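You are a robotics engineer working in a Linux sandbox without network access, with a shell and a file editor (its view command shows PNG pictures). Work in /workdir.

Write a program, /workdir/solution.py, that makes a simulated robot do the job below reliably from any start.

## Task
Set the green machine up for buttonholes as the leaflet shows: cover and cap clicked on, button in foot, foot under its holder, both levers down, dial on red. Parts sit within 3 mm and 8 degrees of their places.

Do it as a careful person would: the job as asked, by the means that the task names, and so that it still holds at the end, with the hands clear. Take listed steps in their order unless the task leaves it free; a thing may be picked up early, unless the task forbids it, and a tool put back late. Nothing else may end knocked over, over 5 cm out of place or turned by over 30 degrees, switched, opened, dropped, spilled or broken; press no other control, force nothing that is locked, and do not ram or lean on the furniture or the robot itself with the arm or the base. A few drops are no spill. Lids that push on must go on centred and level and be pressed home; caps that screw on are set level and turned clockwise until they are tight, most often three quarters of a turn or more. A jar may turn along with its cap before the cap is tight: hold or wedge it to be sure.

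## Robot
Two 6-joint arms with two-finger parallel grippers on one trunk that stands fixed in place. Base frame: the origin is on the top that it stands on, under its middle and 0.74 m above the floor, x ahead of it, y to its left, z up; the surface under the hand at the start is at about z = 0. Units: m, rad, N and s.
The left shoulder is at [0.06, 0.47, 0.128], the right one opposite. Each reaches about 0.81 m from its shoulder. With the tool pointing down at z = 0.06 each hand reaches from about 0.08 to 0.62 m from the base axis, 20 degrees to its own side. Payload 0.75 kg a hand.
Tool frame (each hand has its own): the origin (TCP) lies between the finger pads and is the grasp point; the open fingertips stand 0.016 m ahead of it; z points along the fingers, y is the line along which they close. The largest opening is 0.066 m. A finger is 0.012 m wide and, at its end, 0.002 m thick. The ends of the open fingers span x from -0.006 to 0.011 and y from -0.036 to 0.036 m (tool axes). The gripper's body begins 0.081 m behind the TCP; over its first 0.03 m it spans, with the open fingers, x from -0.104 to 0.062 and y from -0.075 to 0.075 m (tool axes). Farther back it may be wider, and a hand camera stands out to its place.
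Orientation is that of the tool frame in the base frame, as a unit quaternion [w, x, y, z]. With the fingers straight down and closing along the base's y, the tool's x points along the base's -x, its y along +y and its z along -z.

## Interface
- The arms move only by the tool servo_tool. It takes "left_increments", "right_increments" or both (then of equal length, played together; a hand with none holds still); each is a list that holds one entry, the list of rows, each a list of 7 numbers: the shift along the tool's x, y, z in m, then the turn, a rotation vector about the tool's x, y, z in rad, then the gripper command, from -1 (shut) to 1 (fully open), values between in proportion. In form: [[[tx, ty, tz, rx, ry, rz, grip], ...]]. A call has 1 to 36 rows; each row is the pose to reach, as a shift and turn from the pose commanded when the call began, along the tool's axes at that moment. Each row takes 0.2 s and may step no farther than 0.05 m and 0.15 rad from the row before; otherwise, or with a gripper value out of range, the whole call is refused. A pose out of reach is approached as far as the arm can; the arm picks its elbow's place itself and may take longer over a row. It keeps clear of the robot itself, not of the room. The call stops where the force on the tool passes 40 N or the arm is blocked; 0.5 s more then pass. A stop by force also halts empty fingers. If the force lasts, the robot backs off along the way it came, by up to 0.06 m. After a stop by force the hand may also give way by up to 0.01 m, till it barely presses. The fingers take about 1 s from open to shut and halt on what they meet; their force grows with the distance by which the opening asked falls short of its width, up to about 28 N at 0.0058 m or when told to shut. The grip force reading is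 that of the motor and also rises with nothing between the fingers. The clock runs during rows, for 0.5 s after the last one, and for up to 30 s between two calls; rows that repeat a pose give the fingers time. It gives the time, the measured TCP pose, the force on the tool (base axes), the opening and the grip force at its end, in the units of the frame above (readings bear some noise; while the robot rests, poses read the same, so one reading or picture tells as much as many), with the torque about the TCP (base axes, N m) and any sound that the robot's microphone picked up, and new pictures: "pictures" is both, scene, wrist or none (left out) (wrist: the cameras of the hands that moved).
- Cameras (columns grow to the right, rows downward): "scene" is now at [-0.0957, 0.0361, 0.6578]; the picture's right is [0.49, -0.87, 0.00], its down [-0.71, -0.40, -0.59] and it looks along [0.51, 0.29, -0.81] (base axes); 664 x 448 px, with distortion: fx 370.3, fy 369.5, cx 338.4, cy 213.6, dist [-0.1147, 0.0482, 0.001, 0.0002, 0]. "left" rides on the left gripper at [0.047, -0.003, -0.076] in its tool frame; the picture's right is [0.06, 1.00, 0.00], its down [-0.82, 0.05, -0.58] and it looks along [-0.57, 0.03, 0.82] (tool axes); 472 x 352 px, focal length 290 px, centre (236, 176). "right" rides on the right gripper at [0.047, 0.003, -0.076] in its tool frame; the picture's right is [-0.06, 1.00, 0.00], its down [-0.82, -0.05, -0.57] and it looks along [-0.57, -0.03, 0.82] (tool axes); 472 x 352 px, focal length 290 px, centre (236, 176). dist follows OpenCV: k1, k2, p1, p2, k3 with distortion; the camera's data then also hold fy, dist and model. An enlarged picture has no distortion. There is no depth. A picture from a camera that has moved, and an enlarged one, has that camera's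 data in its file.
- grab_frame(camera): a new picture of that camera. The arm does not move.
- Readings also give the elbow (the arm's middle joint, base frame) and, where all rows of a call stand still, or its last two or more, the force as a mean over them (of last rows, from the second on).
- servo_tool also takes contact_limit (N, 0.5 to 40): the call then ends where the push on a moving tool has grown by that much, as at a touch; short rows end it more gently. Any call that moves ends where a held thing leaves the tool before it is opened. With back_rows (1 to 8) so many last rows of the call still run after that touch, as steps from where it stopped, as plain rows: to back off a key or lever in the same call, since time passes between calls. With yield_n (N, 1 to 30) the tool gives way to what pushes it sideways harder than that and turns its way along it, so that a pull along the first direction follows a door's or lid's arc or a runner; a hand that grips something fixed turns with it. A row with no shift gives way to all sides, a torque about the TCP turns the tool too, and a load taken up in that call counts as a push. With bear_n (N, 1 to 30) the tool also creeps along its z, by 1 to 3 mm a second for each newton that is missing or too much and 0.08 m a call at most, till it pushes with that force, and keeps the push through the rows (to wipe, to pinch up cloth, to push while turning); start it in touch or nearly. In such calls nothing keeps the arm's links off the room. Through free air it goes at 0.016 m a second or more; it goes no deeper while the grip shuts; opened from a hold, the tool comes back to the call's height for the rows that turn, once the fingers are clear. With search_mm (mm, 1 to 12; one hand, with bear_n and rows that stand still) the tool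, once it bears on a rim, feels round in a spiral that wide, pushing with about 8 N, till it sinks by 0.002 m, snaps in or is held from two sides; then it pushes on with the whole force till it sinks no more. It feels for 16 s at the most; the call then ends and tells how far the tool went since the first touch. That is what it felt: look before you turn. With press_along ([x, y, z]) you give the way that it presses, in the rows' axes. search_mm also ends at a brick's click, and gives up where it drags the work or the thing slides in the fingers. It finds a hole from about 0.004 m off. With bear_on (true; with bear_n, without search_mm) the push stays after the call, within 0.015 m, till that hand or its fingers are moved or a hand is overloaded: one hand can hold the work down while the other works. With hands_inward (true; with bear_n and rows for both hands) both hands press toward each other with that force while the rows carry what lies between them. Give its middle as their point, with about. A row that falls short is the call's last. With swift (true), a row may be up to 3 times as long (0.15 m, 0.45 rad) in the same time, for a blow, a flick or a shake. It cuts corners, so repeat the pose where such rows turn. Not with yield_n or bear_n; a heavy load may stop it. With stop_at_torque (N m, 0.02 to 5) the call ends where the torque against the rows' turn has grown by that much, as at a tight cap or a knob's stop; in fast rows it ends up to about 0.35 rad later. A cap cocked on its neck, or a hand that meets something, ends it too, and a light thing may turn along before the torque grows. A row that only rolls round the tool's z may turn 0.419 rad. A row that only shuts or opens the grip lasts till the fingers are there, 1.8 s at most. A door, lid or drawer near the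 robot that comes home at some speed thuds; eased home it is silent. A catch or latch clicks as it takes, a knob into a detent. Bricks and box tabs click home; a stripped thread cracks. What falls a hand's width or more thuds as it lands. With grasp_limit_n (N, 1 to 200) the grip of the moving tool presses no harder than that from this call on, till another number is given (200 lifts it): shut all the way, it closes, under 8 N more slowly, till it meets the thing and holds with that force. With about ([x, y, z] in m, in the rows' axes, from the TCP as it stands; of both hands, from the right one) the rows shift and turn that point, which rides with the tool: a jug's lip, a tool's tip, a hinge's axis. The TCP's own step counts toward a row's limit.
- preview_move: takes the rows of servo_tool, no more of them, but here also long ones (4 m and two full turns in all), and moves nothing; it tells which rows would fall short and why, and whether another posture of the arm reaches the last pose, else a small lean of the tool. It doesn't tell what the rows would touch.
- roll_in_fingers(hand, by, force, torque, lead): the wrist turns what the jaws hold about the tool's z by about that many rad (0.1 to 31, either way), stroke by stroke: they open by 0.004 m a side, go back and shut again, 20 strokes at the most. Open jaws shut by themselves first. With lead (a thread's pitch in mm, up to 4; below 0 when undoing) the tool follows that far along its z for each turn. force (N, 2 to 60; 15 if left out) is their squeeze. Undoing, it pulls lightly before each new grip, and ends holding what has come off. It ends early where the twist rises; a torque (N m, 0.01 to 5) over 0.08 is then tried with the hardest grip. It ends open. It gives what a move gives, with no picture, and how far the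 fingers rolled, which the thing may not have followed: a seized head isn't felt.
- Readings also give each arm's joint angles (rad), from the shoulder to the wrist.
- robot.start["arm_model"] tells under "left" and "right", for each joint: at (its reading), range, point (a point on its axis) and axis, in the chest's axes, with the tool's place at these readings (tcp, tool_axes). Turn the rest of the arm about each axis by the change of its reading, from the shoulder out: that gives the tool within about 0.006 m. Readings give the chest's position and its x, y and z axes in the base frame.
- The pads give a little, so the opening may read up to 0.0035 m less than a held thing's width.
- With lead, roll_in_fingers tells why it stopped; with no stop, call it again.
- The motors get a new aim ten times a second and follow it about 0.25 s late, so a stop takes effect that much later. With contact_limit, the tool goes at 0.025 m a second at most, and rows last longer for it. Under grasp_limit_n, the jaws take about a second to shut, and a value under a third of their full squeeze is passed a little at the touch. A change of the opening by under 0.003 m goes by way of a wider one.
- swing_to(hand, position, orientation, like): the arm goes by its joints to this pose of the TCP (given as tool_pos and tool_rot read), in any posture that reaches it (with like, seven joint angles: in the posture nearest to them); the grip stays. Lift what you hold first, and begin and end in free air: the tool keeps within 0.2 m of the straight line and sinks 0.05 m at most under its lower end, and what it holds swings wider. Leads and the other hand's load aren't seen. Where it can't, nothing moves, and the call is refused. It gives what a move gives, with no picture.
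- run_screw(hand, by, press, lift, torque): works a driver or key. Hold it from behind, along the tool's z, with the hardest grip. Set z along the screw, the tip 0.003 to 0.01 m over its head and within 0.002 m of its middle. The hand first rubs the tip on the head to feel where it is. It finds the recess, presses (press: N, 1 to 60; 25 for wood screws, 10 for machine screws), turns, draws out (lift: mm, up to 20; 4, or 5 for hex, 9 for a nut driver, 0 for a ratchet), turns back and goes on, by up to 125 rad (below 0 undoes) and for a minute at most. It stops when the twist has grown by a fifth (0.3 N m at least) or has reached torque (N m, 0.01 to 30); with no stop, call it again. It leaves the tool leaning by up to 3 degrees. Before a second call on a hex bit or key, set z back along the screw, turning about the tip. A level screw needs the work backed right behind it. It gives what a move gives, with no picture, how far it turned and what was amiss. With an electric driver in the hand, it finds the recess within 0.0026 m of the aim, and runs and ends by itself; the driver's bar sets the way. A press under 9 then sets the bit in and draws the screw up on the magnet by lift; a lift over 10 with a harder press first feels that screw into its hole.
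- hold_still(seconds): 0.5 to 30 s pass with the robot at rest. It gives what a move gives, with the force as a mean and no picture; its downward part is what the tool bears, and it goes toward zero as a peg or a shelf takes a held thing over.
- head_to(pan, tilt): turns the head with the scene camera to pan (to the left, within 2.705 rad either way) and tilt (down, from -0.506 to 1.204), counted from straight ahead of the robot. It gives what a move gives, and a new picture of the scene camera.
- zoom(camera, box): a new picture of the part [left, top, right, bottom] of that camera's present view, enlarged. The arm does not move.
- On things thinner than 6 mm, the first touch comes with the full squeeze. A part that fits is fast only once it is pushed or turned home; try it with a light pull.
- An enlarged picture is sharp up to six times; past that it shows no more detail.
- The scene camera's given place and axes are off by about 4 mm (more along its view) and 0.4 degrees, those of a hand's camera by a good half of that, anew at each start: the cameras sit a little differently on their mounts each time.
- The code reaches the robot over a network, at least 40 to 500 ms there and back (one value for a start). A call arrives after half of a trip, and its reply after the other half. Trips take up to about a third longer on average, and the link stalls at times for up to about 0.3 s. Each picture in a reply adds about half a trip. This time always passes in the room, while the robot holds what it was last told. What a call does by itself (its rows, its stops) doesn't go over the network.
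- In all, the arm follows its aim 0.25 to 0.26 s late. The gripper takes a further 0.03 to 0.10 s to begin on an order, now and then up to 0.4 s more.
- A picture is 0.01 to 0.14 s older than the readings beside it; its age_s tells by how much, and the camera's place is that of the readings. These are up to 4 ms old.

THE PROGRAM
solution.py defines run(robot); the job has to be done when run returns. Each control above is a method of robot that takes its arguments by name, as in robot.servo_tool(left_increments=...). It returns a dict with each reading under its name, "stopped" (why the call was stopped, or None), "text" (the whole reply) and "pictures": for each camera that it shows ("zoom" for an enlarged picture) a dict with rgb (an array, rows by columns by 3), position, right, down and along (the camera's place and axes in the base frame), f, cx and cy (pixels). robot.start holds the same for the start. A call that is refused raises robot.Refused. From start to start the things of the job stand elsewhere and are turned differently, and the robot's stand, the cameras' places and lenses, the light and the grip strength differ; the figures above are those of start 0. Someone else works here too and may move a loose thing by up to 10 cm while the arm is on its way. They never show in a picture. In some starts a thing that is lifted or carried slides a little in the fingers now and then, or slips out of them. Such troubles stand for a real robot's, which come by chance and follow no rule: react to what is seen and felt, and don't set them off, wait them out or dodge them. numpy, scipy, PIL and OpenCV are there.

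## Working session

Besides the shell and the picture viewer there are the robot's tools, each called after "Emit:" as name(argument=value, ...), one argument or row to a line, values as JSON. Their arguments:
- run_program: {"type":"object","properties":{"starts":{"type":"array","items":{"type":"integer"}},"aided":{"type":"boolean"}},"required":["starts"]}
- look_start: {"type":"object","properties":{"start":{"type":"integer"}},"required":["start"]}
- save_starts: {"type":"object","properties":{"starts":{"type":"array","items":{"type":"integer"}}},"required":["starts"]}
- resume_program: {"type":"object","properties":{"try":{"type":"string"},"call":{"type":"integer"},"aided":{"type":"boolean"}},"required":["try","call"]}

Start 0 reads:
t: 0.0
left_tool_pos: [0.2514, 0.335, 0.3783]
left_tool_rot: [-0.004, 0.0, 1.0, 0.004]
left_ft_force: [0.7, 0.2, 0.4]
left_torque: [-0.02, -0.01, -0.02]
left_finger_gap: 0.066
left_grip_force: 0.0
left_joint angles: [0.614, -0.281, 0.0, 1.346, 0.0, 2.087, 0.614]
left_elbow: [0.0391, 0.4851, 0.433]
right_tool_pos: [0.3004, -0.4705, 0.3255]
right_tool_rot: [-0.005, -0.001, 1.0, -0.001]
right_ft_force: [0.0, -0.2, 0.1]
right_torque: [0.03, 0.03, -0.02]
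right_finger_gap: 0.066
right_grip_force: 0.2
right_joint angles: [0.0, -0.333, 0.0, 1.585, -0.002, 1.902, -0.003]
right_elbow: [0.0179, -0.4701, 0.431]
chest position: [-0.0, 0.0001, 0.1281]
chest axes: [[1.0, 0.0, 0.0], [0.0, 1.0, 0.0], [0.0, 0.0, 1.0]]
head pan, tilt: [0.511, 0.944]
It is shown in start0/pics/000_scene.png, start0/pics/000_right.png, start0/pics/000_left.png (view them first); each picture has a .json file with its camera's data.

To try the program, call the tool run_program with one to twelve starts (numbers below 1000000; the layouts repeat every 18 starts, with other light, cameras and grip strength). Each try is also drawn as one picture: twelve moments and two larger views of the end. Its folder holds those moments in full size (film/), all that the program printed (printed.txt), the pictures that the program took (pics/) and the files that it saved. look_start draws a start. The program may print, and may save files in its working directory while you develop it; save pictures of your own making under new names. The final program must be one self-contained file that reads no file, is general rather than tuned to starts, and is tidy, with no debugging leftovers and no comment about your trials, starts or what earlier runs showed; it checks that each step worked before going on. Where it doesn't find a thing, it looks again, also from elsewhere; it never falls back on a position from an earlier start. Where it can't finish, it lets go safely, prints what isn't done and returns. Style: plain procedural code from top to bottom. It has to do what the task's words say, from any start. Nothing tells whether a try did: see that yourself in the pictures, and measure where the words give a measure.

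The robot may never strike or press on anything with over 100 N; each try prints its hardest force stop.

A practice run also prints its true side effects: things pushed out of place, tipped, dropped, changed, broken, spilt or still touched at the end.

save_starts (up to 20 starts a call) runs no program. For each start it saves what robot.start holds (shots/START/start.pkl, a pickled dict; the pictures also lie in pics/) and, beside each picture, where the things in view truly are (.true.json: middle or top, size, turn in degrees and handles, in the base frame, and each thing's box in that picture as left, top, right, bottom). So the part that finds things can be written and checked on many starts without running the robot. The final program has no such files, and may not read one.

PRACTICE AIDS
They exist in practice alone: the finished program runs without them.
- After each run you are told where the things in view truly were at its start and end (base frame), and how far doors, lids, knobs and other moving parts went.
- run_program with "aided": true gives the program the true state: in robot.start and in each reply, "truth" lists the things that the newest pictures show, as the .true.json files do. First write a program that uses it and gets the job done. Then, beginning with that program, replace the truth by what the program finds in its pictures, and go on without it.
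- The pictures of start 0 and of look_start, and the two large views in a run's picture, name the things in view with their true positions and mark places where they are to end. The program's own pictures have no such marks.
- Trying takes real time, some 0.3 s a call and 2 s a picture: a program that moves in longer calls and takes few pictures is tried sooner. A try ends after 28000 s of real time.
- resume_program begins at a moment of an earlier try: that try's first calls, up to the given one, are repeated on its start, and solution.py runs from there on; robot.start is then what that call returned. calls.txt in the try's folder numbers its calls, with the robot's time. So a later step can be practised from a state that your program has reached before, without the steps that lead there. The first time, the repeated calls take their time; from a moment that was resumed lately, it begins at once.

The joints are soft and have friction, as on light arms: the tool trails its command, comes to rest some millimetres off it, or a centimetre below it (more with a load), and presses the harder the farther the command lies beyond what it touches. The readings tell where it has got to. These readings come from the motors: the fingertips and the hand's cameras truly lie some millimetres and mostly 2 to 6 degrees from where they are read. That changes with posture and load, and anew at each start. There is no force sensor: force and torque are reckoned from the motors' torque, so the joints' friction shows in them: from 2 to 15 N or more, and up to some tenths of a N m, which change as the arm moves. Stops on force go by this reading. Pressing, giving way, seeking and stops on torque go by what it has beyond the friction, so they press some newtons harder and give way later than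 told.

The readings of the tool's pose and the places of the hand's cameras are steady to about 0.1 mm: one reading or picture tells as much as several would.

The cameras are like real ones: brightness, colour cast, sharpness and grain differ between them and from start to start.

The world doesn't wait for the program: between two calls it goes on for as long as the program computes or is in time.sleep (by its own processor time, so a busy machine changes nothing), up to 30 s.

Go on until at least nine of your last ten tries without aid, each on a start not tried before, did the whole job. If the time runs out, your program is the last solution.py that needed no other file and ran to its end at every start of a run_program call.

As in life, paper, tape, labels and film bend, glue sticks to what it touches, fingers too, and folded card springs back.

```bash
cd /workdir; ls -laR . | head -50; nproc; free -g; python3 -c "import cv2, scipy, numpy; print(cv2.__version__, scipy.__version__, numpy.__version__)"; pip list 2>/dev/null
```

```text
.:
total 16
drwxr-xr-x  4 agent agent 4096 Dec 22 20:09 .
drwxr-xr-x 22 root  root  4096 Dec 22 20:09 ..
drwxr-xr-x  2 agent agent 4096 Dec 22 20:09 pics
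drwxr-xr-x  3 agent agent 4096 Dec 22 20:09 start0

./pics:
total 8
drwxr-xr-x 2 agent agent 4096 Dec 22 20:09 .
drwxr-xr-x 4 agent agent 4096 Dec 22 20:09 ..

./start0:
total 12
drwxr-xr-x 3 agent agent 4096 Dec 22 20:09 .
drwxr-xr-x 4 agent agent 4096 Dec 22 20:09 ..
drwxr-xr-x 2 agent agent 4096 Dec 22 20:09 pics

./start0/pics:
total 936
drwxr-xr-x 2 agent agent   4096 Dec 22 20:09 .
drwxr-xr-x 3 agent agent   4096 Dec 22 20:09 ..
-rw-r--r-- 1 agent agent    196 Jan  1  1970 000_left.json
-rw-r--r-- 1 agent agent 235860 Jan  1  1970 000_left.png
-rw-r--r-- 1 agent agent    200 Jan  1  1970 000_right.json
-rw-r--r-- 1 agent agent 209939 Jan  1  1970 000_right.png
-rw-r--r-- 1 agent agent    273 Jan  1  1970 000_scene.json
-rw-r--r-- 1 agent agent 484799 Jan  1  1970 000_scene.png
2
               total        used        free      shared  buff/cache   available
Mem:               3           0           3           0           0           3
Swap:              0           0           0
4.12.0 1.16.1 2.3.5
```

View /workdir/start0/pics/000_scene.png

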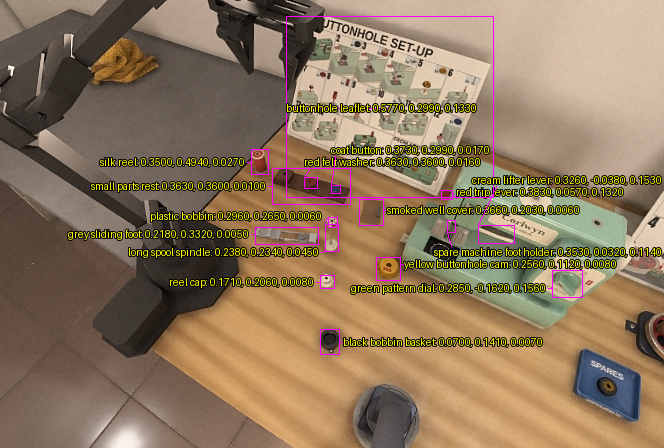

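View /workdir/start0/pics/000_left.png

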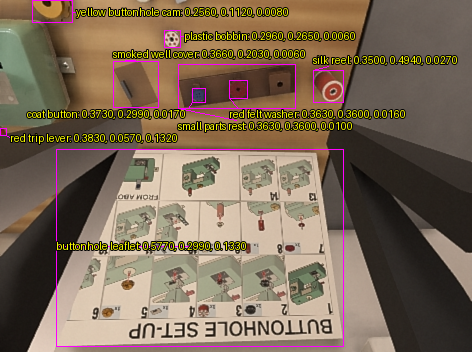

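View /workdir/start0/pics/000_right.png

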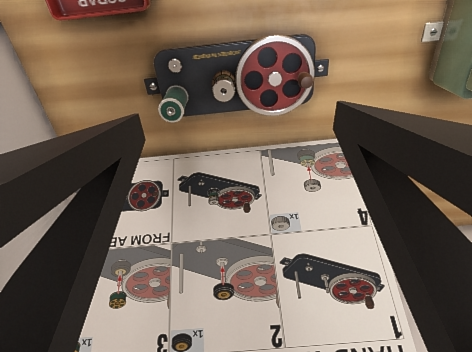

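Emit:
save_starts(
  starts=[0,1,2,3,4,5,6,7,8,9,10,11,12,13,14,15,16,17],
)

```text
shots/0: start.pkl, pics/000_scene.true.json, pics/000_right.true.json, pics/000_left.true.json
shots/1: start.pkl, pics/000_scene.true.json, pics/000_right.true.json, pics/000_left.true.json
shots/2: start.pkl, pics/000_scene.true.json, pics/000_right.true.json, pics/000_left.true.json
shots/3: start.pkl, pics/000_scene.true.json, pics/000_right.true.json, pics/000_left.true.json
shots/4: start.pkl, pics/000_scene.true.json, pics/000_right.true.json, pics/000_left.true.json
shots/5: start.pkl, pics/000_scene.true.json, pics/000_right.true.json, pics/000_left.true.json
shots/6: start.pkl, pics/000_scene.true.json, pics/000_right.true.json, pics/000_left.true.json
shots/7: start.pkl, pics/000_scene.true.json, pics/000_right.true.json, pics/000_left.true.json
shots/8: start.pkl, pics/000_scene.true.json, pics/000_right.true.json, pics/000_left.true.json
shots/9: start.pkl, pics/000_scene.true.json, pics/000_right.true.json, pics/000_left.true.json
shots/10: start.pkl, pics/000_scene.true.json, pics/000_right.true.json, pics/000_left.true.json
shots/11: start.pkl, pics/000_scene.true.json, pics/000_right.true.json, pics/000_left.true.json
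shots/12: start.pkl, pics/000_scene.true.json, pics/000_right.true.json, pics/000_left.true.json
shots/13: start.pkl, pics/000_scene.true.json, pics/000_right.true.json, pics/000_left.true.json
shots/14: start.pkl, pics/000_scene.true.json, pics/000_right.true.json, pics/000_left.true.json
shots/15: start.pkl, pics/000_scene.true.json, pics/000_right.true.json, pics/000_left.true.json
shots/16: start.pkl, pics/000_scene.true.json, pics/000_right.true.json, pics/000_left.true.json
shots/17: start.pkl, pics/000_scene.true.json, pics/000_right.true.json, pics/000_left.true.json
```

```bash
cd /workdir; cat start0/pics/*.json; echo; ls shots shots/0 shots/0/pics; cat shots/0/pics/000_scene.true.json
```

```text
{"position": [0.2051, 0.331, 0.4541], "right": [-0.0588, 0.9983, 0.0077], "down": [0.8219, 0.0439, 0.5679], "along": [0.5666, 0.0398, -0.823], "f": 289.9, "cx": 236.0, "cy": 176.0, "age_s": 0.099}{"position": [0.2548, -0.4674, 0.4017], "right": [0.0588, 0.9982, -0.0025], "down": [0.8232, -0.047, 0.5657], "along": [0.5645, -0.0354, -0.8246], "f": 289.9, "cx": 236.0, "cy": 176.0, "age_s": 0.102}{"position": [-0.0957, 0.0361, 0.6578], "right": [0.49, -0.8717, 0.0], "down": [-0.7057, -0.3967, -0.587], "along": [0.5117, 0.2876, -0.8096], "f": 370.3, "cx": 338.4, "cy": 213.6, "fy": 369.5, "dist": [-0.1147, 0.0482, 0.001, 0.0002, 0], "model": "radial", "age_s": 0.083}
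shots:
0
1
10
11
12
13
14
15
16
17
2
3
4
5
6
7
8
9

shots/0:
pics
start.pkl

shots/0/pics:
000_left.json
000_left.png
000_left.true.json
000_right.json
000_right.png
000_right.true.json
000_scene.json
000_scene.png
000_scene.true.json
{"time_s": 0.0, "things": [{"name": "black bobbin basket", "centre": [0.07, 0.141, 0.007], "size": [0.04, 0.035, 0.014], "yaw": -141.0, "tilt": 0, "foot_top_z": [0.0, 0.014], "box": [320, 329, 339, 354]}, {"name": "plastic bobbin", "centre": [0.296, 0.265, 0.006], "size": [0.02, 0.02, 0.012], "yaw": 155.0, "tilt": 0, "foot_top_z": [0.0, 0.012], "box": [328, 217, 337, 227]}, {"name": "yellow buttonhole cam", "centre": [0.256, 0.112, 0.008], "size": [0.048, 0.048, 0.015], "yaw": -82.0, "tilt": 0, "foot_top_z": [0.0, 0.015], "box": [376, 257, 400, 280]}, {"name": "long spool spindle", "centre": [0.238, 0.234, 0.045], "size": [0.026, 0.026, 0.09], "yaw": 180.0, "tilt": 0, "foot_top_z": [0.0, 0.09], "box": [325, 224, 338, 251]}, {"name": "red felt washer", "centre": [0.363, 0.36, 0.016], "size": [0.028, 0.028, 0.004], "yaw": -81.0, "tilt": 0, "foot_top_z": [0.014, 0.018], "box": [304, 177, 317, 188]}, {"name": "silk reel", "centre": [0.35, 0.494, 0.027], "size": [0.03, 0.03, 0.054], "yaw": 57.0, "tilt": 0, "foot_top_z": [0.0, 0.054], "box": [251, 149, 268, 174]}, {"name": "grey sliding foot", "centre": [0.218, 0.332, 0.005], "size": [0.026, 0.131, 0.009], "yaw": 21.0, "tilt": 0, "foot_top_z": [0.0, 0.009], "box": [255, 227, 318, 244]}, {"name": "coat button", "centre": [0.373, 0.299, 0.017], "size": [0.02, 0.02, 0.005], "yaw": -81.0, "tilt": 0, "foot_top_z": [0.014, 0.019], "box": [331, 185, 340, 193]}, {"name": "smoked well cover", "centre": [0.366, 0.203, 0.006], "size": [0.065, 0.043, 0.011], "yaw": 17.0, "tilt": 0, "foot_top_z": [0.0, 0.011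], "box": [359, 199, 383, 225]}, {"name": "reel cap", "centre": [0.171, 0.206, 0.008], "size": [0.028, 0.028, 0.015], "yaw": 29.0, "tilt": 0, "foot_top_z": [0.0, 0.015], "box": [320, 275, 334, 288]}, {"name": "green pattern dial", "centre": [0.285, -0.162, 0.156], "handles": [[0.28, -0.162, 0.156]], "moves": "turns", "axis": [1.0, 0.0, 0.0], "pivot": [0.292, -0.162, 0.156], "now": -60.0, "shut_open": [-60.0, 60.0], "box": [552, 270, 582, 297]}, {"name": "small parts rest", "centre": [0.363, 0.36, 0.01], "size": [0.18, 0.044, 0.02], "yaw": -81.0, "tilt": 0, "foot_top_z": [0.0, 0.02], "box": [272, 168, 350, 204]}, {"name": "red trip lever", "centre": [0.383, 0.057, 0.132], "handles": [[0.383, 0.065, 0.13]], "moves": "slides", "axis": [0.0, 0.0, -1.0], "now": 0.0, "shut_open": [0.0, 0.036], "box": [441, 190, 452, 199]}, {"name": "spare machine foot holder", "centre": [0.353, 0.032, 0.114], "moves": "slides", "axis": [0.0, 0.0, -1.0], "now": 0.0, "shut_open": [0.0, 0.009], "box": [447, 220, 455, 232]}, {"name": "buttonhole leaflet", "centre": [0.577, 0.299, 0.133], "size": [0.42, 0.193, 0.265], "yaw": -91.0, "tilt": 0, "foot_top_z": [0.0, 0.265], "box": [286, 16, 493, 197]}, {"name": "cream lifter lever", "centre": [0.326, -0.038, 0.153], "handles": [[0.326, -0.059, 0.155]], "moves": "turns", "axis": [1.0, 0.0, 0.0], "pivot": [0.326, -0.013, 0.151], "now": 0.0, "shut_open": [0.0, 55.0], "box": [478, 225, 514, 243]}]}
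```

```bash
cd /workdir; python3 -c "
import json,pickle
for s in range(18):
    d=json.load(open(f'shots/{s}/pics/000_scene.true.json'))
    print(s)
    for t in d['things']:
        print('   ',t['name'],t['centre'],t.get('size'),t.get('yaw'),t.get('axis'),t.get('now'))
" | head -150
python3 -c "
import pickle
d=pickle.load(open('/workdir/shots/0/start.pkl','rb'))
for k,v in d.items():
    if k=='pictures':
        for c,p in v.items(): print(c,{a:(b if a!='rgb' else b.shape) for a,b in p.items()})
    else: print(k,v)
"
```

```text
0
    black bobbin basket [0.07, 0.141, 0.007] [0.04, 0.035, 0.014] -141.0 None None
    plastic bobbin [0.296, 0.265, 0.006] [0.02, 0.02, 0.012] 155.0 None None
    yellow buttonhole cam [0.256, 0.112, 0.008] [0.048, 0.048, 0.015] -82.0 None None
    long spool spindle [0.238, 0.234, 0.045] [0.026, 0.026, 0.09] 180.0 None None
    red felt washer [0.363, 0.36, 0.016] [0.028, 0.028, 0.004] -81.0 None None
    silk reel [0.35, 0.494, 0.027] [0.03, 0.03, 0.054] 57.0 None None
    grey sliding foot [0.218, 0.332, 0.005] [0.026, 0.131, 0.009] 21.0 None None
    coat button [0.373, 0.299, 0.017] [0.02, 0.02, 0.005] -81.0 None None
    smoked well cover [0.366, 0.203, 0.006] [0.065, 0.043, 0.011] 17.0 None None
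    reel cap [0.171, 0.206, 0.008] [0.028, 0.028, 0.015] 29.0 None None
    green pattern dial [0.285, -0.162, 0.156] None None [1.0, 0.0, 0.0] -60.0
    small parts rest [0.363, 0.36, 0.01] [0.18, 0.044, 0.02] -81.0 None None
    red trip lever [0.383, 0.057, 0.132] None None [0.0, 0.0, -1.0] 0.0
    spare machine foot holder [0.353, 0.032, 0.114] None None [0.0, 0.0, -1.0] 0.0
    buttonhole leaflet [0.577, 0.299, 0.133] [0.42, 0.193, 0.265] -91.0 None None
    cream lifter lever [0.326, -0.038, 0.153] None None [1.0, 0.0, 0.0] 0.0
1
    black bobbin basket [0.193, 0.361, 0.007] [0.04, 0.035, 0.014] 178.0 None None
    plastic bobbin [0.31, 0.367, 0.006] [0.02, 0.02, 0.012] -82.0 None None
    yellow buttonhole cam [0.302, 0.254, 0.008] [0.048, 0.048, 0.015] 43.0 None None
    long spool spindle [0.18, 0.309, 0.045] [0.026, 0.026, 0.09] -79.0 None None
    red felt washer [0.41, 0.329, 0.016] [0.028, 0.028, 0.004] -81.0 None None
    silk reel [0.373, 0.181, 0.027] [0.03, 0.03, 0.054] 33.0 None None
    grey sliding foot [0.155, 0.071, 0.005] [0.026, 0.131, 0.009] 171.0 None None
    coat button [0.419, 0.268, 0.017] [0.02, 0.02, 0.005] -81.0 None None
    smoked well cover [0.258, 0.126, 0.006] [0.065, 0.043, 0.011] -71.0 None None
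    reel cap [0.122, 0.206, 0.008] [0.028, 0.028, 0.015] -179.0 None None
    green pattern dial [0.285, -0.162, 0.156] None None [1.0, 0.0, 0.0] -60.0
    red trip lever [0.383, 0.057, 0.132] None None [0.0, 0.0, -1.0] 0.0
    spare machine foot holder [0.353, 0.032, 0.114] None None [0.0, 0.0, -1.0] 0.0
    small parts rest [0.41, 0.329, 0.01] [0.18, 0.044, 0.02] -81.0 None None
    buttonhole leaflet [0.559, 0.307, 0.133] [0.42, 0.193, 0.265] -91.0 None None
    cream lifter lever [0.326, -0.038, 0.153] None None [1.0, 0.0, 0.0] 0.0
2
    black bobbin basket [0.12, 0.209, 0.007] [0.04, 0.035, 0.014] 71.0 None None
    plastic bobbin [0.24, 0.442, 0.006] [0.02, 0.02, 0.012] -12.0 None None
    yellow buttonhole cam [0.232, 0.363, 0.008] [0.048, 0.048, 0.015] 46.0 None None
    long spool spindle [0.383, 0.414, 0.045] [0.026, 0.026, 0.09] 86.0 None None
    red felt washer [0.376, 0.283, 0.016] [0.028, 0.028, 0.004] -93.0 None None
    silk reel [0.307, 0.212, 0.027] [0.03, 0.03, 0.054] -157.0 None None
    grey sliding foot [0.243, 0.082, 0.005] [0.026, 0.131, 0.009] -166.0 None None
    coat button [0.374, 0.222, 0.017] [0.02, 0.02, 0.005] -93.0 None None
    smoked well cover [0.232, 0.231, 0.006] [0.065, 0.043, 0.011] -158.0 None None
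    reel cap [0.311, 0.266, 0.008] [0.028, 0.028, 0.015] 102.0 None None
    green pattern dial [0.285, -0.162, 0.156] None None [1.0, 0.0, 0.0] -60.0
    red trip lever [0.383, 0.057, 0.132] None None [0.0, 0.0, -1.0] 0.0
    small parts rest [0.376, 0.283, 0.01] [0.18, 0.044, 0.02] -93.0 None None
    spare machine foot holder [0.353, 0.032, 0.114] None None [0.0, 0.0, -1.0] 0.0
    buttonhole leaflet [0.571, 0.312, 0.133] [0.42, 0.193, 0.265] -90.0 None None
    cream lifter lever [0.326, -0.038, 0.153] None None [1.0, 0.0, 0.0] 0.0
3
    black bobbin basket [0.241, 0.406, 0.007] [0.04, 0.035, 0.014] -58.0 None None
    plastic bobbin [0.148, 0.307, 0.006] [0.02, 0.02, 0.012] 166.0 None None
    yellow buttonhole cam [0.257, 0.253, 0.008] [0.048, 0.048, 0.015] -4.0 None None
    long spool spindle [0.156, 0.217, 0.047] [0.026, 0.026, 0.09] 9.0 None None
    red felt washer [0.375, 0.34, 0.016] [0.028, 0.028, 0.004] -87.0 None None
    silk reel [0.238, 0.325, 0.027] [0.03, 0.03, 0.054] 42.0 None None
    grey sliding foot [0.213, 0.093, 0.005] [0.026, 0.131, 0.009] 109.0 None None
    coat button [0.378, 0.278, 0.017] [0.02, 0.02, 0.005] -87.0 None None
    smoked well cover [0.142, 0.197, 0.006] [0.065, 0.043, 0.011] -123.0 None None
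    reel cap [0.24, 0.166, 0.008] [0.028, 0.028, 0.015] 98.0 None None
    green pattern dial [0.285, -0.162, 0.156] None None [1.0, 0.0, 0.0] -60.0
    red trip lever [0.383, 0.057, 0.132] None None [0.0, 0.0, -1.0] 0.0
    small parts rest [0.375, 0.34, 0.01] [0.18, 0.044, 0.02] -87.0 None None
    buttonhole leaflet [0.533, 0.247, 0.133] [0.42, 0.193, 0.265] -86.0 None None
    spare machine foot holder [0.353, 0.032, 0.114] None None [0.0, 0.0, -1.0] 0.0
    cream lifter lever [0.326, -0.038, 0.153] None None [1.0, 0.0, 0.0] 0.0
4
    black bobbin basket [0.351, 0.389, 0.007] [0.04, 0.035, 0.014] 94.0 None None
    plastic bobbin [0.208, 0.095, 0.006] [0.02, 0.02, 0.012] 12.0 None None
    yellow buttonhole cam [0.421, 0.472, 0.008] [0.048, 0.048, 0.015] -145.0 None None
    long spool spindle [0.201, 0.527, 0.045] [0.026, 0.026, 0.09] 4.0 None None
    red felt washer [0.448, 0.299, 0.016] [0.028, 0.028, 0.004] -100.0 None None
    silk reel [0.338, 0.496, 0.027] [0.03, 0.03, 0.054] -87.0 None None
    grey sliding foot [0.301, 0.239, 0.005] [0.026, 0.131, 0.009] 29.0 None None
    coat button [0.437, 0.238, 0.017] [0.02, 0.02, 0.005] -100.0 None None
    smoked well cover [0.08, 0.176, 0.006] [0.065, 0.043, 0.011] 14.0 None None
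    reel cap [0.162, 0.249, 0.008] [0.028, 0.028, 0.015] -55.0 None None
    red trip lever [0.433, 0.107, 0.132] None None [0.0, 0.0, -1.0] 0.0
    spare machine foot holder [0.403, 0.082, 0.114] None None [0.0, 0.0, -1.0] 0.0
    green pattern dial [0.335, -0.112, 0.156] None None [1.0, 0.0, 0.0] -60.0
    small parts rest [0.448, 0.299, 0.01] [0.18, 0.044, 0.02] -100.0 None None
    cream lifter lever [0.376, 0.012, 0.153] None None [1.0, 0.0, 0.0] 0.0
    buttonhole leaflet [0.621, 0.362, 0.133] [0.42, 0.193, 0.265] -90.0 None None
5
    black bobbin basket [0.221, 0.449, 0.007] [0.04, 0.035, 0.014] 30.0 None None
    plastic bobbin [0.396, 0.292, 0.006] [0.02, 0.02, 0.012] -3.0 None None
    yellow buttonhole cam [0.451, 0.206, 0.008] [0.048, 0.048, 0.015] 123.0 None None
    long spool spindle [0.156, 0.309, 0.045] [0.026, 0.026, 0.09] -55.0 None None
    red felt washer [0.396, 0.41, 0.016] [0.028, 0.028, 0.004] -99.0 None None
    silk reel [0.244, 0.326, 0.027] [0.03, 0.03, 0.054] 147.0 None None
    grey sliding foot [0.319, 0.23, 0.005] [0.026, 0.131, 0.009] 4.0 None None
    coat button [0.386, 0.349, 0.017] [0.02, 0.02, 0.005] -99.0 None None
    smoked well cover [0.092, 0.079, 0.006] [0.065, 0.043, 0.011] -34.0 None None
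    reel cap [0.098, 0.312, 0.008] [0.028, 0.028, 0.015] -91.0 None None
    red trip lever [0.433, 0.107, 0.132] None None [0.0, 0.0, -1.0] 0.0
    green pattern dial [0.335, -0.112, 0.156] None None [1.0, 0.0, 0.0] -60.0
    spare machine foot holder [0.403, 0.082, 0.114] None None [0.0, 0.0, -1.0] 0.0
    small parts rest [0.396, 0.41, 0.01] [0.18, 0.044, 0.02] -99.0 None None
    cream lifter lever [0.376, 0.012, 0.153] None None [1.0, 0.0, 0.0] 0.0
6
    black bobbin basket [0.155, 0.236, 0.007] [0.04, 0.035, 0.014] 9.0 None None
    plastic bobbin [0.489, 0.465, 0.006] [0.02, 0.02, 0.012] 74.0 None None
    yellow buttonhole cam [0.142, -0.008, 0.008] [0.048, 0.048, 0.015] 85.0 None None
    long spool spindle [0.079, 0.225, 0.045] [0.026, 0.026, 0.09] -59.0 None None
    red felt washer [0.348, 0.307, 0.016] [0.028, 0.028, 0.004] -72.0 None None
    silk reel [0.197, 0.341, 0.027] [0.03, 0.03, 0.054] -117.0 None None
    grey sliding foot [0.26, 0.185, 0.005] [0.026, 0.131, 0.009] -89.0 None None
    coat button [0.367, 0.248, 0.017] [0.02, 0.02, 0.005] -72.0 None None
    smoked well cover [0.104, 0.158, 0.006] [0.065, 0.043, 0.011] 23.0 None None
    reel cap [0.033, 0.298, 0.008] [0.028, 0.028, 0.015] -163.0 None None
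    green pattern dial [0.285, -0.162, 0.156] None None [1.0, 0.0, 0.0] -60.0
    small parts rest [0.348, 0.307, 0.01] [0.18, 0.044, 0.02] -72.0 None None
    red trip lever [0.383, 0.057, 0.132] None None [0.0, 0.0, -1.0] 0.0
    spare machine foot holder [0.353, 0.032, 0.114] None None [0.0, 0.0, -1.0] 0.0
    buttonhole leaflet [0.543, 0.193, 0.133] [0.42, 0.193, 0.265] -84.0 None None
7
    black bobbin basket [0.254, 0.312, 0.007] [0.04, 0.035, 0.014] -179.0 None None
    plastic bobbin [0.306, 0.263, 0.006] [0.02, 0.02, 0.012] -78.0 None None
    yellow buttonhole cam [0.383, 0.157, 0.008] [0.048, 0.048, 0.015] 98.0 None None
    long spool spindle [0.426, 0.471, 0.045] [0.026, 0.026, 0.09] -62.0 None None
    red felt washer [0.382, 0.317, 0.016] [0.028, 0.028, 0.004] -90.0 None None
    silk reel [0.153, 0.047, 0.027] [0.03, 0.03, 0.054] -66.0 None None
    grey sliding foot [0.231, 0.144, 0.005] [0.026, 0.131, 0.009] 27.0 None None
    coat button [0.382, 0.254, 0.017] [0.02, 0.02, 0.005] -90.0 None None
    smoked well cover [0.153, 0.3, 0.006] [0.065, 0.043, 0.011] 78.0 None None
    reel cap [0.438, 0.246, 0.008] [0.028, 0.028, 0.015] -98.0 None None
    green pattern dial [0.285, -0.162, 0.156] None None [1.0, 0.0, 0.0] -60.0
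    small parts rest [0.382, 0.317, 0.01] [0.18, 0.044, 0.02] -90.0 None None
    red trip lever [0.383, 0.057, 0.132] None None [0.0, 0.0, -1.0] 0.0
    buttonhole leaflet [0.576, 0.294, 0.133] [0.42, 0.193, 0.265] -91.0 None None
8
    black bobbin basket [0.331, 0.191, 0.007] [0.04, 0.035, 0.014] -93.0 None None
    plastic bobbin [0.286, 0.357, 0.006] [0.02, 0.02, 0.012] -153.0 None None
    yellow buttonhole cam [0.251, 0.474, 0.008] [0.048, 0.048, 0.015] 10.0 None None
    long spool spindle [0.203, 0.274, 0.045] [0.026, 0.026, 0.09] 114.0 None None
    red felt washer [0.365, 0.32, 0.016] [0.028, 0.028, 0.004] -96.0 None None
    silk reel [0.395, 0.129, 0.027] [0.03, 0.03, 0.054] -137.0 None None
    grey sliding foot [0.213, 0.114, 0.005] [0.026, 0.131, 0.009] -72.0 None None
    coat button [0.358, 0.258, 0.017] [0.02, 0.02, 0.005] -96.0 None None
    smoked well cover [0.281, 0.28, 0.006] [0.065, 0.043, 0.011] 84.0 None None
    reel cap [0.165, 0.342, 0.008] [0.028, 0.028, 0.015] -1.0 None None
    green pattern dial [0.285, -0.162, 0.156] None None [1.0, 0.0, 0.0] -60.0
    small parts rest [0.365, 0.32, 0.01] [0.18, 0.044, 0.02] -96.0 None None
    red trip lever [0.383, 0.057, 0.132] None None [0.0, 0.0, -1.0] 0.0
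    buttonhole leaflet [0.56, 0.292, 0.133] [0.42, 0.193, 0.265] -87.0 None None
9
    black bobbin basket [0.228, 0.374, 0.007] [0.04, 0.035, 0.014] 93.0 None None
    plastic bobbin [0.154, 0.172, 0.006] [0.02, 0.02, 0.012] 171.0 None None
stopped None
text t: 0.0
left_tool_pos: [0.2514, 0.335, 0.3783]
left_tool_rot: [-0.004, 0.0, 1.0, 0.004]
left_ft_force: [0.7, 0.2, 0.4]
left_torque: [-0.02, -0.01, -0.02]
left_finger_gap: 0.066
left_grip_force: 0.0
left_joint angles: [0.614, -0.281, 0.0, 1.346, 0.0, 2.087, 0.614]
left_elbow: [0.0391, 0.4851, 0.433]
right_tool_pos: [0.3004, -0.4705, 0.3255]
right_tool_rot: [-0.005, -0.001, 1.0, -0.001]
right_ft_force: [0.0, -0.2, 0.1]
right_torque: [0.03, 0.03, -0.02]
right_finger_gap: 0.066
right_grip_force: 0.2
right_joint angles: [0.0, -0.333, 0.0, 1.585, -0.002, 1.902, -0.003]
right_elbow: [0.0179, -0.4701, 0.431]
chest position: [-0.0, 0.0001, 0.1281]
chest axes: [[1.0, 0.0, 0.0], [0.0, 1.0, 0.0], [0.0, 0.0, 1.0]]
head pan, tilt: [0.511, 0.944]
t 0.0
left_tool_pos [0.2514, 0.335, 0.3783]
left_tool_rot [-0.004, 0.0, 1.0, 0.004]
left_ft_force [0.7, 0.2, 0.4]
left_torque [-0.02, -0.01, -0.02]
left_finger_gap 0.066
left_grip_force 0.0
left_joint angles [0.614, -0.281, 0.0, 1.346, 0.0, 2.087, 0.614]
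left_elbow [0.0391, 0.4851, 0.433]
right_tool_pos [0.3004, -0.4705, 0.3255]
right_tool_rot [-0.005, -0.001, 1.0, -0.001]
right_ft_force [0.0, -0.2, 0.1]
right_torque [0.03, 0.03, -0.02]
right_finger_gap 0.066
right_grip_force 0.2
right_joint angles [0.0, -0.333, 0.0, 1.585, -0.002, 1.902, -0.003]
right_elbow [0.0179, -0.4701, 0.431]
chest position [-0.0, 0.0001, 0.1281]
chest axes [[1.0, 0.0, 0.0], [0.0, 1.0, 0.0], [0.0, 0.0, 1.0]]
head pan, tilt [0.511, 0.944]
scene {'position': array([-0.0957,  0.0361,  0.6578]), 'right': array([ 0.49  , -0.8717,  0.    ]), 'down': array([-0.7057, -0.3967, -0.587 ]), 'along': array([ 0.5117,  0.2876, -0.8096]), 'f': 370.3, 'cx': 338.4, 'cy': 213.6, 'fy': 369.5, 'dist': array([-0.1147,  0.0482,  0.001 ,  0.0002,  0.    ]), 'model': 'radial', 'age_s': 0.083, 'rgb': (448, 664, 3)}
right {'position': array([ 0.2548, -0.4674,  0.4017]), 'right': array([ 0.0588,  0.9982, -0.0025]), 'down': array([ 0.8232, -0.047 ,  0.5657]), 'along': array([ 0.5645, -0.0354, -0.8246]), 'f': 289.9, 'cx': 236.0, 'cy': 176.0, 'age_s': 0.102, 'rgb': (352, 472, 3)}
left {'position': array([0.2051, 0.331 , 0.4541]), 'right': array([-0.0588,  0.9983,  0.0077]), 'down': array([0.8219, 0.0439, 0.5679]), 'along': array([ 0.5666,  0.0398, -0.823 ]), 'f': 289.9, 'cx': 236.0, 'cy': 176.0, 'age_s': 0.099, 'rgb': (352, 472, 3)}
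arm_model {'left': {'at': [0.61488, -0.28065, 0.0, 1.34617, -0.00035, 2.08794, 0.61436], 'range': [[-3.05433, 3.05433], [-1.81514, 1.22173], [0.0, 0.0], [0.03491, 3.10669], [-3.05433, 3.05433], [-1.8326, 2.19911], [-3.05433, 3.05433]], 'point': [[0.06, 0.47, -0.048], [0.06, 0.47, 0.0], [0.06, 0.47, 0.0], [0.0389, 0.4849, 0.3048], [0.1818, 0.384, 0.4016], [0.2533, 0.3335, 0.45], [0.2523, 0.3342, 0.3453]], 'axis': [[0.0, 0.0, -1.0], [0.5768, 0.8169, 0.0], [0.0, 0.0, 0.0], [0.5768, 0.8169, 0.0], [-0.7148, 0.5047, -0.4841], [0.5767, 0.817, 0.0003], [0.0095, -0.007, 0.9999]], 'slides': [False, False, False, False, False, False, False], 'tcp': [0.2515, 0.3349, 0.2503], 'tool_axes': [[-1.0, -0.0006, 0.0087], [-0.0005, 1.0, 0.007], [-0.0087, 0.007, -0.9999]]}, 'right': {'at': [-0.00017, -0.33371, 0.0, 1.58546, -0.00209, 1.90171, -0.00384], 'range': [[-3.05433, 3.05433], [-1.81514, 1.22173], [0.0, 0.0], [0.03491, 3.10669], [-3.05433, 3.05433], [-1.8326, 2.19911], [-3.05433, 3.05433]], 'point': [[0.06, -0.47, -0.048], [0.06, -0.47, 0.0], [0.06, -0.47, 0.0], [0.018, -0.47, 0.303], [0.2079, -0.47, 0.3657], [0.3029, -0.4701, 0.3971], [0.3016, -0.4703, 0.2924]], 'axis': [[0.0, 0.0, 1.0], [0.0002, 1.0, 0.0], [0.0, 0.0, 0.0], [0.0002, 1.0, 0.0], [0.9495, -0.0002, 0.3137], [0.0009, 1.0, -0.002], [-0.0117, -0.002, -0.9999]], 'slides': [False, False, False, False, False, False, False], 'tcp': [0.3006, -0.4704, 0.1974], 'tool_axes': [[-0.9999, -0.0021, 0.011], [-0.0022, 1.0, -0.002], [-0.011, -0.002, -0.9999]]}}Exception ignored on flushing sys.stdout:
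BrokenPipeError: [Errno 32] Broken pipe
```

```bash
cd /workdir; python3 -c "
from PIL import Image
for k in range(2):
    W=Image.new('RGB',(664*3,448*3))
    for i in range(9):
        W.paste(Image.open(f'shots/{k*9+i}/pics/000_scene.png'),(664*(i%3),448*(i//3)))
    W.save(f'pics/all{k}.png')
"
```

```text
(no output)
```

View /workdir/pics/all0.png

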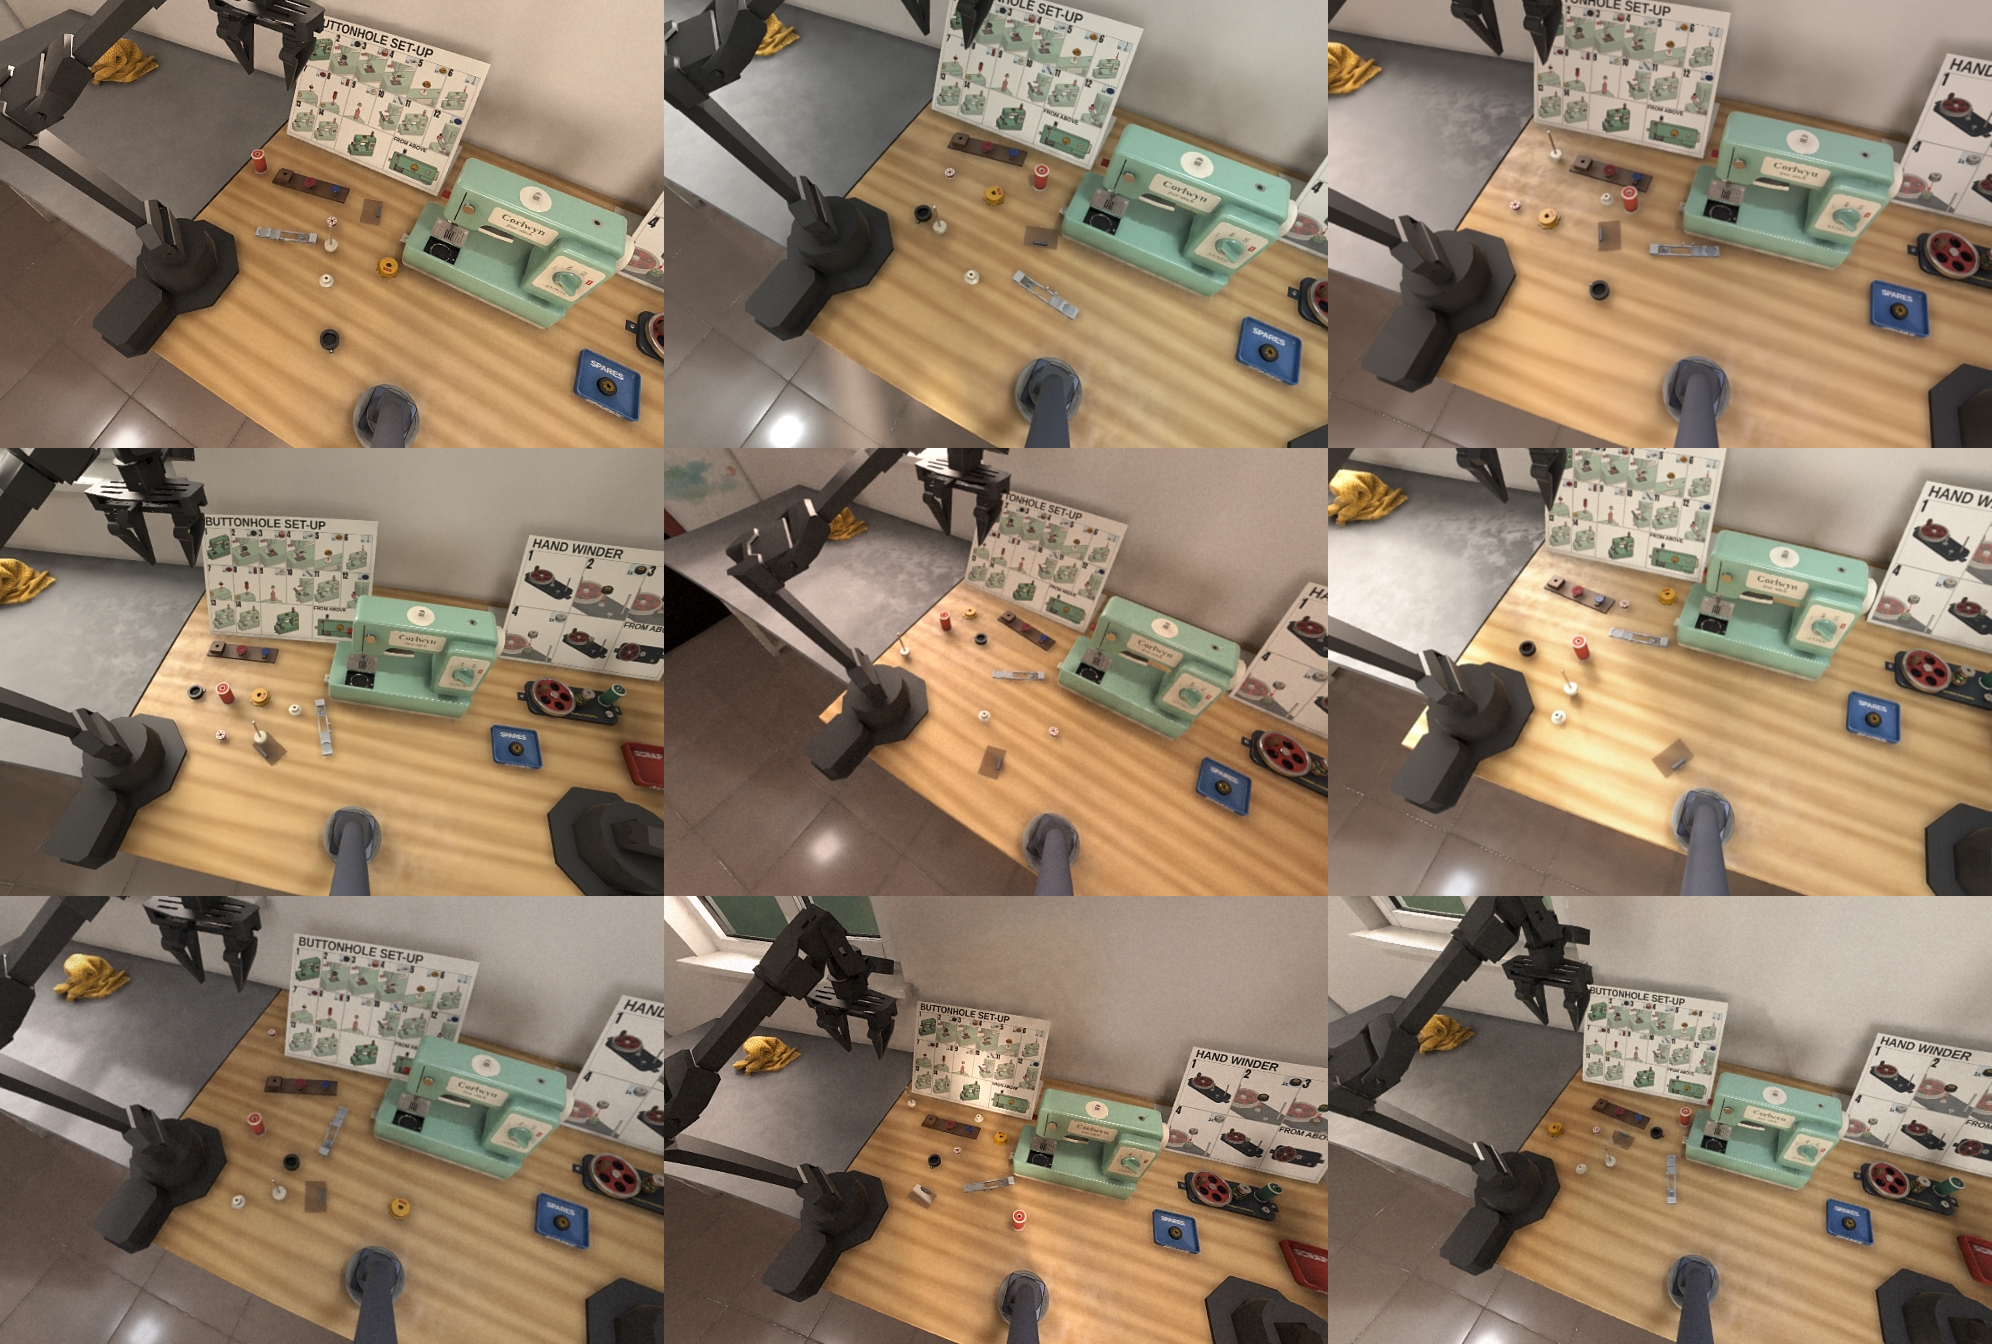

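```bash
cd /workdir; python3 -c "
import json,pickle
for s in range(18):
    d=json.load(open(f'shots/{s}/pics/000_scene.true.json'))
    T={t['name']:t for t in d['things']}
    p=pickle.load(open(f'shots/{s}/start.pkl','rb'))
    print(s,len(T),T['green pattern dial']['centre'],T['green pattern dial']['axis'],T['buttonhole leaflet']['centre'],p['left_tool_pos'],p['right_tool_pos'],p['head pan, tilt'],p['pictures']['scene']['position'],p['pictures']['scene']['f'],p['pictures']['scene']['rgb'].shape,p['pictures']['left']['f'],p['pictures']['left']['rgb'].shape, p['pictures']['left'].get('dist'))
"
cat > solution.py <<'E'
import numpy as np
from PIL import Image
def run(robot):
    r=robot.head_to(pan=0.45,tilt=0.65)
    Image.fromarray(r['pictures']['scene']['rgb']).save('a0.png')
    print(r['text'])
    p=r['pictures']['scene']
    def px(P):
        d=np.array(P)-p['position']
        return p['cx']+p['f']*(d@p['right'])/(d@p['along']),p['cy']+p['f']*(d@p['down'])/(d@p['along'])
    u,v=px([0.577,0.299,0.133])
    k=0
    for dv in (-45,0,45):
        for du in (-60,0,60):
            z=robot.zoom(camera='scene',box=[int(u+du-50),int(v+dv-34),int(u+du+50),int(v+dv+34)])
            k+=1
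            Image.fromarray(z['pictures']['zoom']['rgb']).save(f'z{k}.png')
    print(z['text'], {a:b for a,b in z['pictures']['zoom'].items() if a!='rgb'})
    for (l,t) in [(130,150),(220,150),(130,220),(220,220),(50,220),(50,150)]:
        z=robot.zoom(camera='left',box=[l,t,l+130,t+97]); k+=1
        Image.fromarray(z['pictures']['zoom']['rgb']).save(f'z{k}.png')
    print(z['text'], {a:b for a,b in z['pictures']['zoom'].items() if a!='rgb'})
E
```

```text
0 16 [0.285, -0.162, 0.156] [1.0, 0.0, 0.0] [0.577, 0.299, 0.133] [0.2514, 0.335, 0.3783] [0.3004, -0.4705, 0.3255] [0.511, 0.944] [-0.0957  0.0361  0.6578] 370.3 (448, 664, 3) 289.9 (352, 472, 3) None
1 16 [0.285, -0.162, 0.156] [1.0, 0.0, 0.0] [0.559, 0.307, 0.133] [0.2839, 0.3075, 0.378] [0.3008, -0.4696, 0.3253] [0.476, 1.009] [-0.098   0.032   0.6531] 382.6 (448, 664, 3) 289.9 (352, 472, 3) None
2 16 [0.285, -0.162, 0.156] [1.0, 0.0, 0.0] [0.571, 0.312, 0.133] [0.2694, 0.3203, 0.3779] [0.3008, -0.47, 0.3253] [0.286, 0.997] [-0.0923  0.02    0.654 ] 384.3 (448, 664, 3) 289.9 (352, 472, 3) None
3 16 [0.285, -0.162, 0.156] [1.0, 0.0, 0.0] [0.533, 0.247, 0.133] [0.2676, 0.3215, 0.3782] [0.3006, -0.4701, 0.325] [0.175, 0.939] [-0.0871  0.0128  0.6581] 330.4 (448, 664, 3) 289.9 (352, 472, 3) None
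4 16 [0.335, -0.112, 0.156] [1.0, 0.0, 0.0] [0.621, 0.362, 0.133] [0.28, 0.348, 0.3781] [0.3007, -0.4701, 0.3253] [0.55, 0.927] [-0.0962  0.0391  0.6591] 311.7 (448, 664, 3) 289.9 (352, 472, 3) NoneTraceback (most recent call last):
  File "<string>", line 7, in <module>
    print(s,len(T),T['green pattern dial']['centre'],T['green pattern dial']['axis'],T['buttonhole leaflet']['centre'],p['left_tool_pos'],p['right_tool_pos'],p['head pan, tilt'],p['pictures']['scene']['position'],p['pictures']['scene']['f'],p['pictures']['scene']['rgb'].shape,p['pictures']['left']['f'],p['pictures']['left']['rgb'].shape, p['pictures']['left'].get('dist'))
                                                                                     ~^^^^^^^^^^^^^^^^^^^^^^
KeyError: 'buttonhole leaflet'
```

Emit:
run_program(
  starts=[0],
  aided=true,
)

```text
start 0: the program ran to its end; ended at 6 s after 16 calls; force stops 0; side effects: none; picture: runs/002_start0/film.png
truly, at the start (base frame, m): black bobbin basket middle [0.07, 0.141, 0.007], turned -141.0 degrees; plastic bobbin middle [0.296, 0.265, 0.006], turned 155.0 degrees; yellow buttonhole cam middle [0.256, 0.112, 0.008], turned -82.0 degrees; long spool spindle middle [0.238, 0.234, 0.045], turned 180.0 degrees; red felt washer middle [0.363, 0.36, 0.016], turned -81.0 degrees; silk reel middle [0.35, 0.494, 0.027], turned 57.0 degrees; grey sliding foot middle [0.218, 0.332, 0.005], turned 21.0 degrees; coat button middle [0.373, 0.299, 0.017], turned -81.0 degrees; smoked well cover middle [0.366, 0.203, 0.006], turned 17.0 degrees; reel cap middle [0.171, 0.206, 0.008], turned 29.0 degrees; green pattern dial middle [0.285, -0.162, 0.156], turned to -60.0 degrees (shut -60.0, open 60.0); small parts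 rest middle [0.363, 0.36, 0.01], turned -81.0 degrees; red trip lever middle [0.383, 0.057, 0.132], slid to 0.0 (shut 0.0, open 0.036); spare machine foot holder middle [0.353, 0.032, 0.114], slid to 0.0 (shut 0.0, open 0.009); buttonhole leaflet middle [0.577, 0.299, 0.133], turned -91.0 degrees; cream lifter lever middle [0.326, -0.038, 0.153], turned to 0.0 degrees (shut 0.0, open 55.0)
truly, at the end (base frame, m): plastic bobbin middle [0.296, 0.265, 0.006], turned 155.0 degrees; yellow buttonhole cam middle [0.256, 0.112, 0.008], turned -82.0 degrees; long spool spindle middle [0.238, 0.234, 0.045], turned 180.0 degrees; red felt washer middle [0.363, 0.36, 0.016], turned -81.0 degrees; silk reel middle [0.35, 0.494, 0.027], turned 57.0 degrees; grey sliding foot middle [0.218, 0.332, 0.005], turned 21.0 degrees; coat button middle [0.373, 0.299, 0.017], turned -81.0 degrees; smoked well cover middle [0.366, 0.203, 0.006], turned 17.0 degrees; reel cap middle [0.171, 0.206, 0.008], turned 29.0 degrees; green pattern dial middle [0.285, -0.162, 0.156], turned to -60.0 degrees (shut -60.0, open 60.0); small parts rest middle [0.363, 0.36, 0.01], turned -81.0 degrees; red trip lever middle [0.383, 0.057, 0.132], slid to 0.0 (shut 0.0, open 0.036); spare machine foot holder middle [0.353, 0.032, 0.114], slid to 0.0 (shut 0.0, open 0.009); buttonhole leaflet middle [0.577, 0.299, 0.133], turned -91.0 degrees; cream lifter lever middle [0.326, -0.038, 0.153], turned to 0.0 degrees (shut 0.0, open 55.0)
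truly, parts that move: green pattern dial turns from -60 (shut) to 60 (open) degrees: -60 at the start, -60 to -60 on the way, -60 at the end; red trip lever slides from 0 (shut) to 36 (open) mm: 0 at the start, 0 to 0 on the way, 0 at the end; spare machine foot holder slides from 0 (shut) to 9 (open) mm: 0 at the start, 0 to 0 on the way, 0 at the end; cream lifter lever turns from 0 (shut) to 55 (open) degrees: 0 at the start, 0 to 0 on the way, 0 at the end
t: 1.3
left_tool_pos: [0.2517, 0.3354, 0.3783]
left_tool_rot: [-0.003, -0.001, 1.0, 0.004]
left_ft_force: [0.1, 0.1, -0.5]
left_torque: [-0.11, 0.01, -0.04]
left_finger_gap: 0.066
left_grip_force: 0.0
left_joint angles: [0.614, -0.281, 0.0, 1.346, -0.003, 2.087, 0.614]
left_elbow: [0.0391, 0.4851, 0.433]
right_tool_pos: [0.3004, -0.471, 0.3255]
right_tool_rot: [-0.005, -0.001, 1.0, -0.002]
right_ft_force: [-1.0, -1.6, 0.4]
right_torque: [0.04, 0.0, 0.03]
right_finger_gap: 0.066
right_grip_force: 0.0
right_joint angles: [0.0, -0.333, 0.0, 1.585, -0.005, 1.902, -0.003]
right_elbow: [0.0179, -0.4701, 0.431]
chest position: [-0.0, 0.0001, 0.1281]
chest axes: [[1.0, 0.0, 0.0], [0.0, 1.0, 0.0], [0.0, 0.0, 1.0]]
head pan, tilt: [0.452, 0.651]
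6.41 times; it has an f, cx and cy of its own {'position': array([-0.0811,  0.0382,  0.6817]), 'right': array([ 0.4361, -0.8999,  0.    ]), 'down': array([-0.5449, -0.2641, -0.7959]), 'along': array([ 0.7162,  0.3471, -0.6055]), 'f': 2374.0, 'cx': -199.3, 'cy': -92.5, 'age_s': 0.101}
3.63 times; it has an f, cx and cy of its own {'position': array([0.2051, 0.3315, 0.4542]), 'right': array([-0.0602,  0.9982,  0.01  ]), 'down': array([0.821 , 0.0438, 0.5693]), 'along': array([ 0.5677,  0.0426, -0.8221]), 'f': 1052.2, 'cx': 675.1, 'cy': 94.4, 'age_s': 0.092}
```

```bash
cd /workdir; ls runs/002_start0 runs/002_start0/*/ | head -80; cd runs/002_start0; python3 -c "
from PIL import Image
W=Image.new('RGB',(664*3,448*3))
for i in range(9):
    W.paste(Image.open(f'z{i+1}.png'),(664*(i%3),448*(i//3)))
W.save('/workdir/pics/leaf.png')
W=Image.new('RGB',(472*3,352*2))
for i,(k) in enumerate([13,12,14,11,10,15]):
    W.paste(Image.open(f'z{k}.png').rotate(180),(472*(i%3),352*(i//3)))
W.save('/workdir/pics/leaf2.png')
"
```

```text
runs/002_start0:
a0.png
calls.txt
film
film.png
pics
printed.txt
solution.py
z1.png
z10.png
z11.png
z12.png
z13.png
z14.png
z15.png
z2.png
z3.png
z4.png
z5.png
z6.png
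z7.png
z8.png
z9.png

runs/002_start0/film/:
00_0s.png
01_0s.png
02_0s.png
03_1s.png
04_1s.png
05_1s.png
06_1s.png
07_1s.png
08_1s.png
09_6s.png
10_6s.png
11_6s.png

runs/002_start0/pics/:
000_left.json
000_left.png
000_right.json
000_right.png
000_scene.json
000_scene.png
001_scene.json
001_scene.png
002_zoom.json
002_zoom.png
003_zoom.json
003_zoom.png
004_zoom.json
004_zoom.png
005_zoom.json
005_zoom.png
006_zoom.json
006_zoom.png
007_zoom.json
007_zoom.png
008_zoom.json
008_zoom.png
009_zoom.json
009_zoom.png
010_zoom.json
010_zoom.png
011_zoom.json
011_zoom.png
012_zoom.json
012_zoom.png
013_zoom.json
013_zoom.png
014_zoom.json
014_zoom.png
015_zoom.json
015_zoom.png
016_zoom.json
016_zoom.png
```

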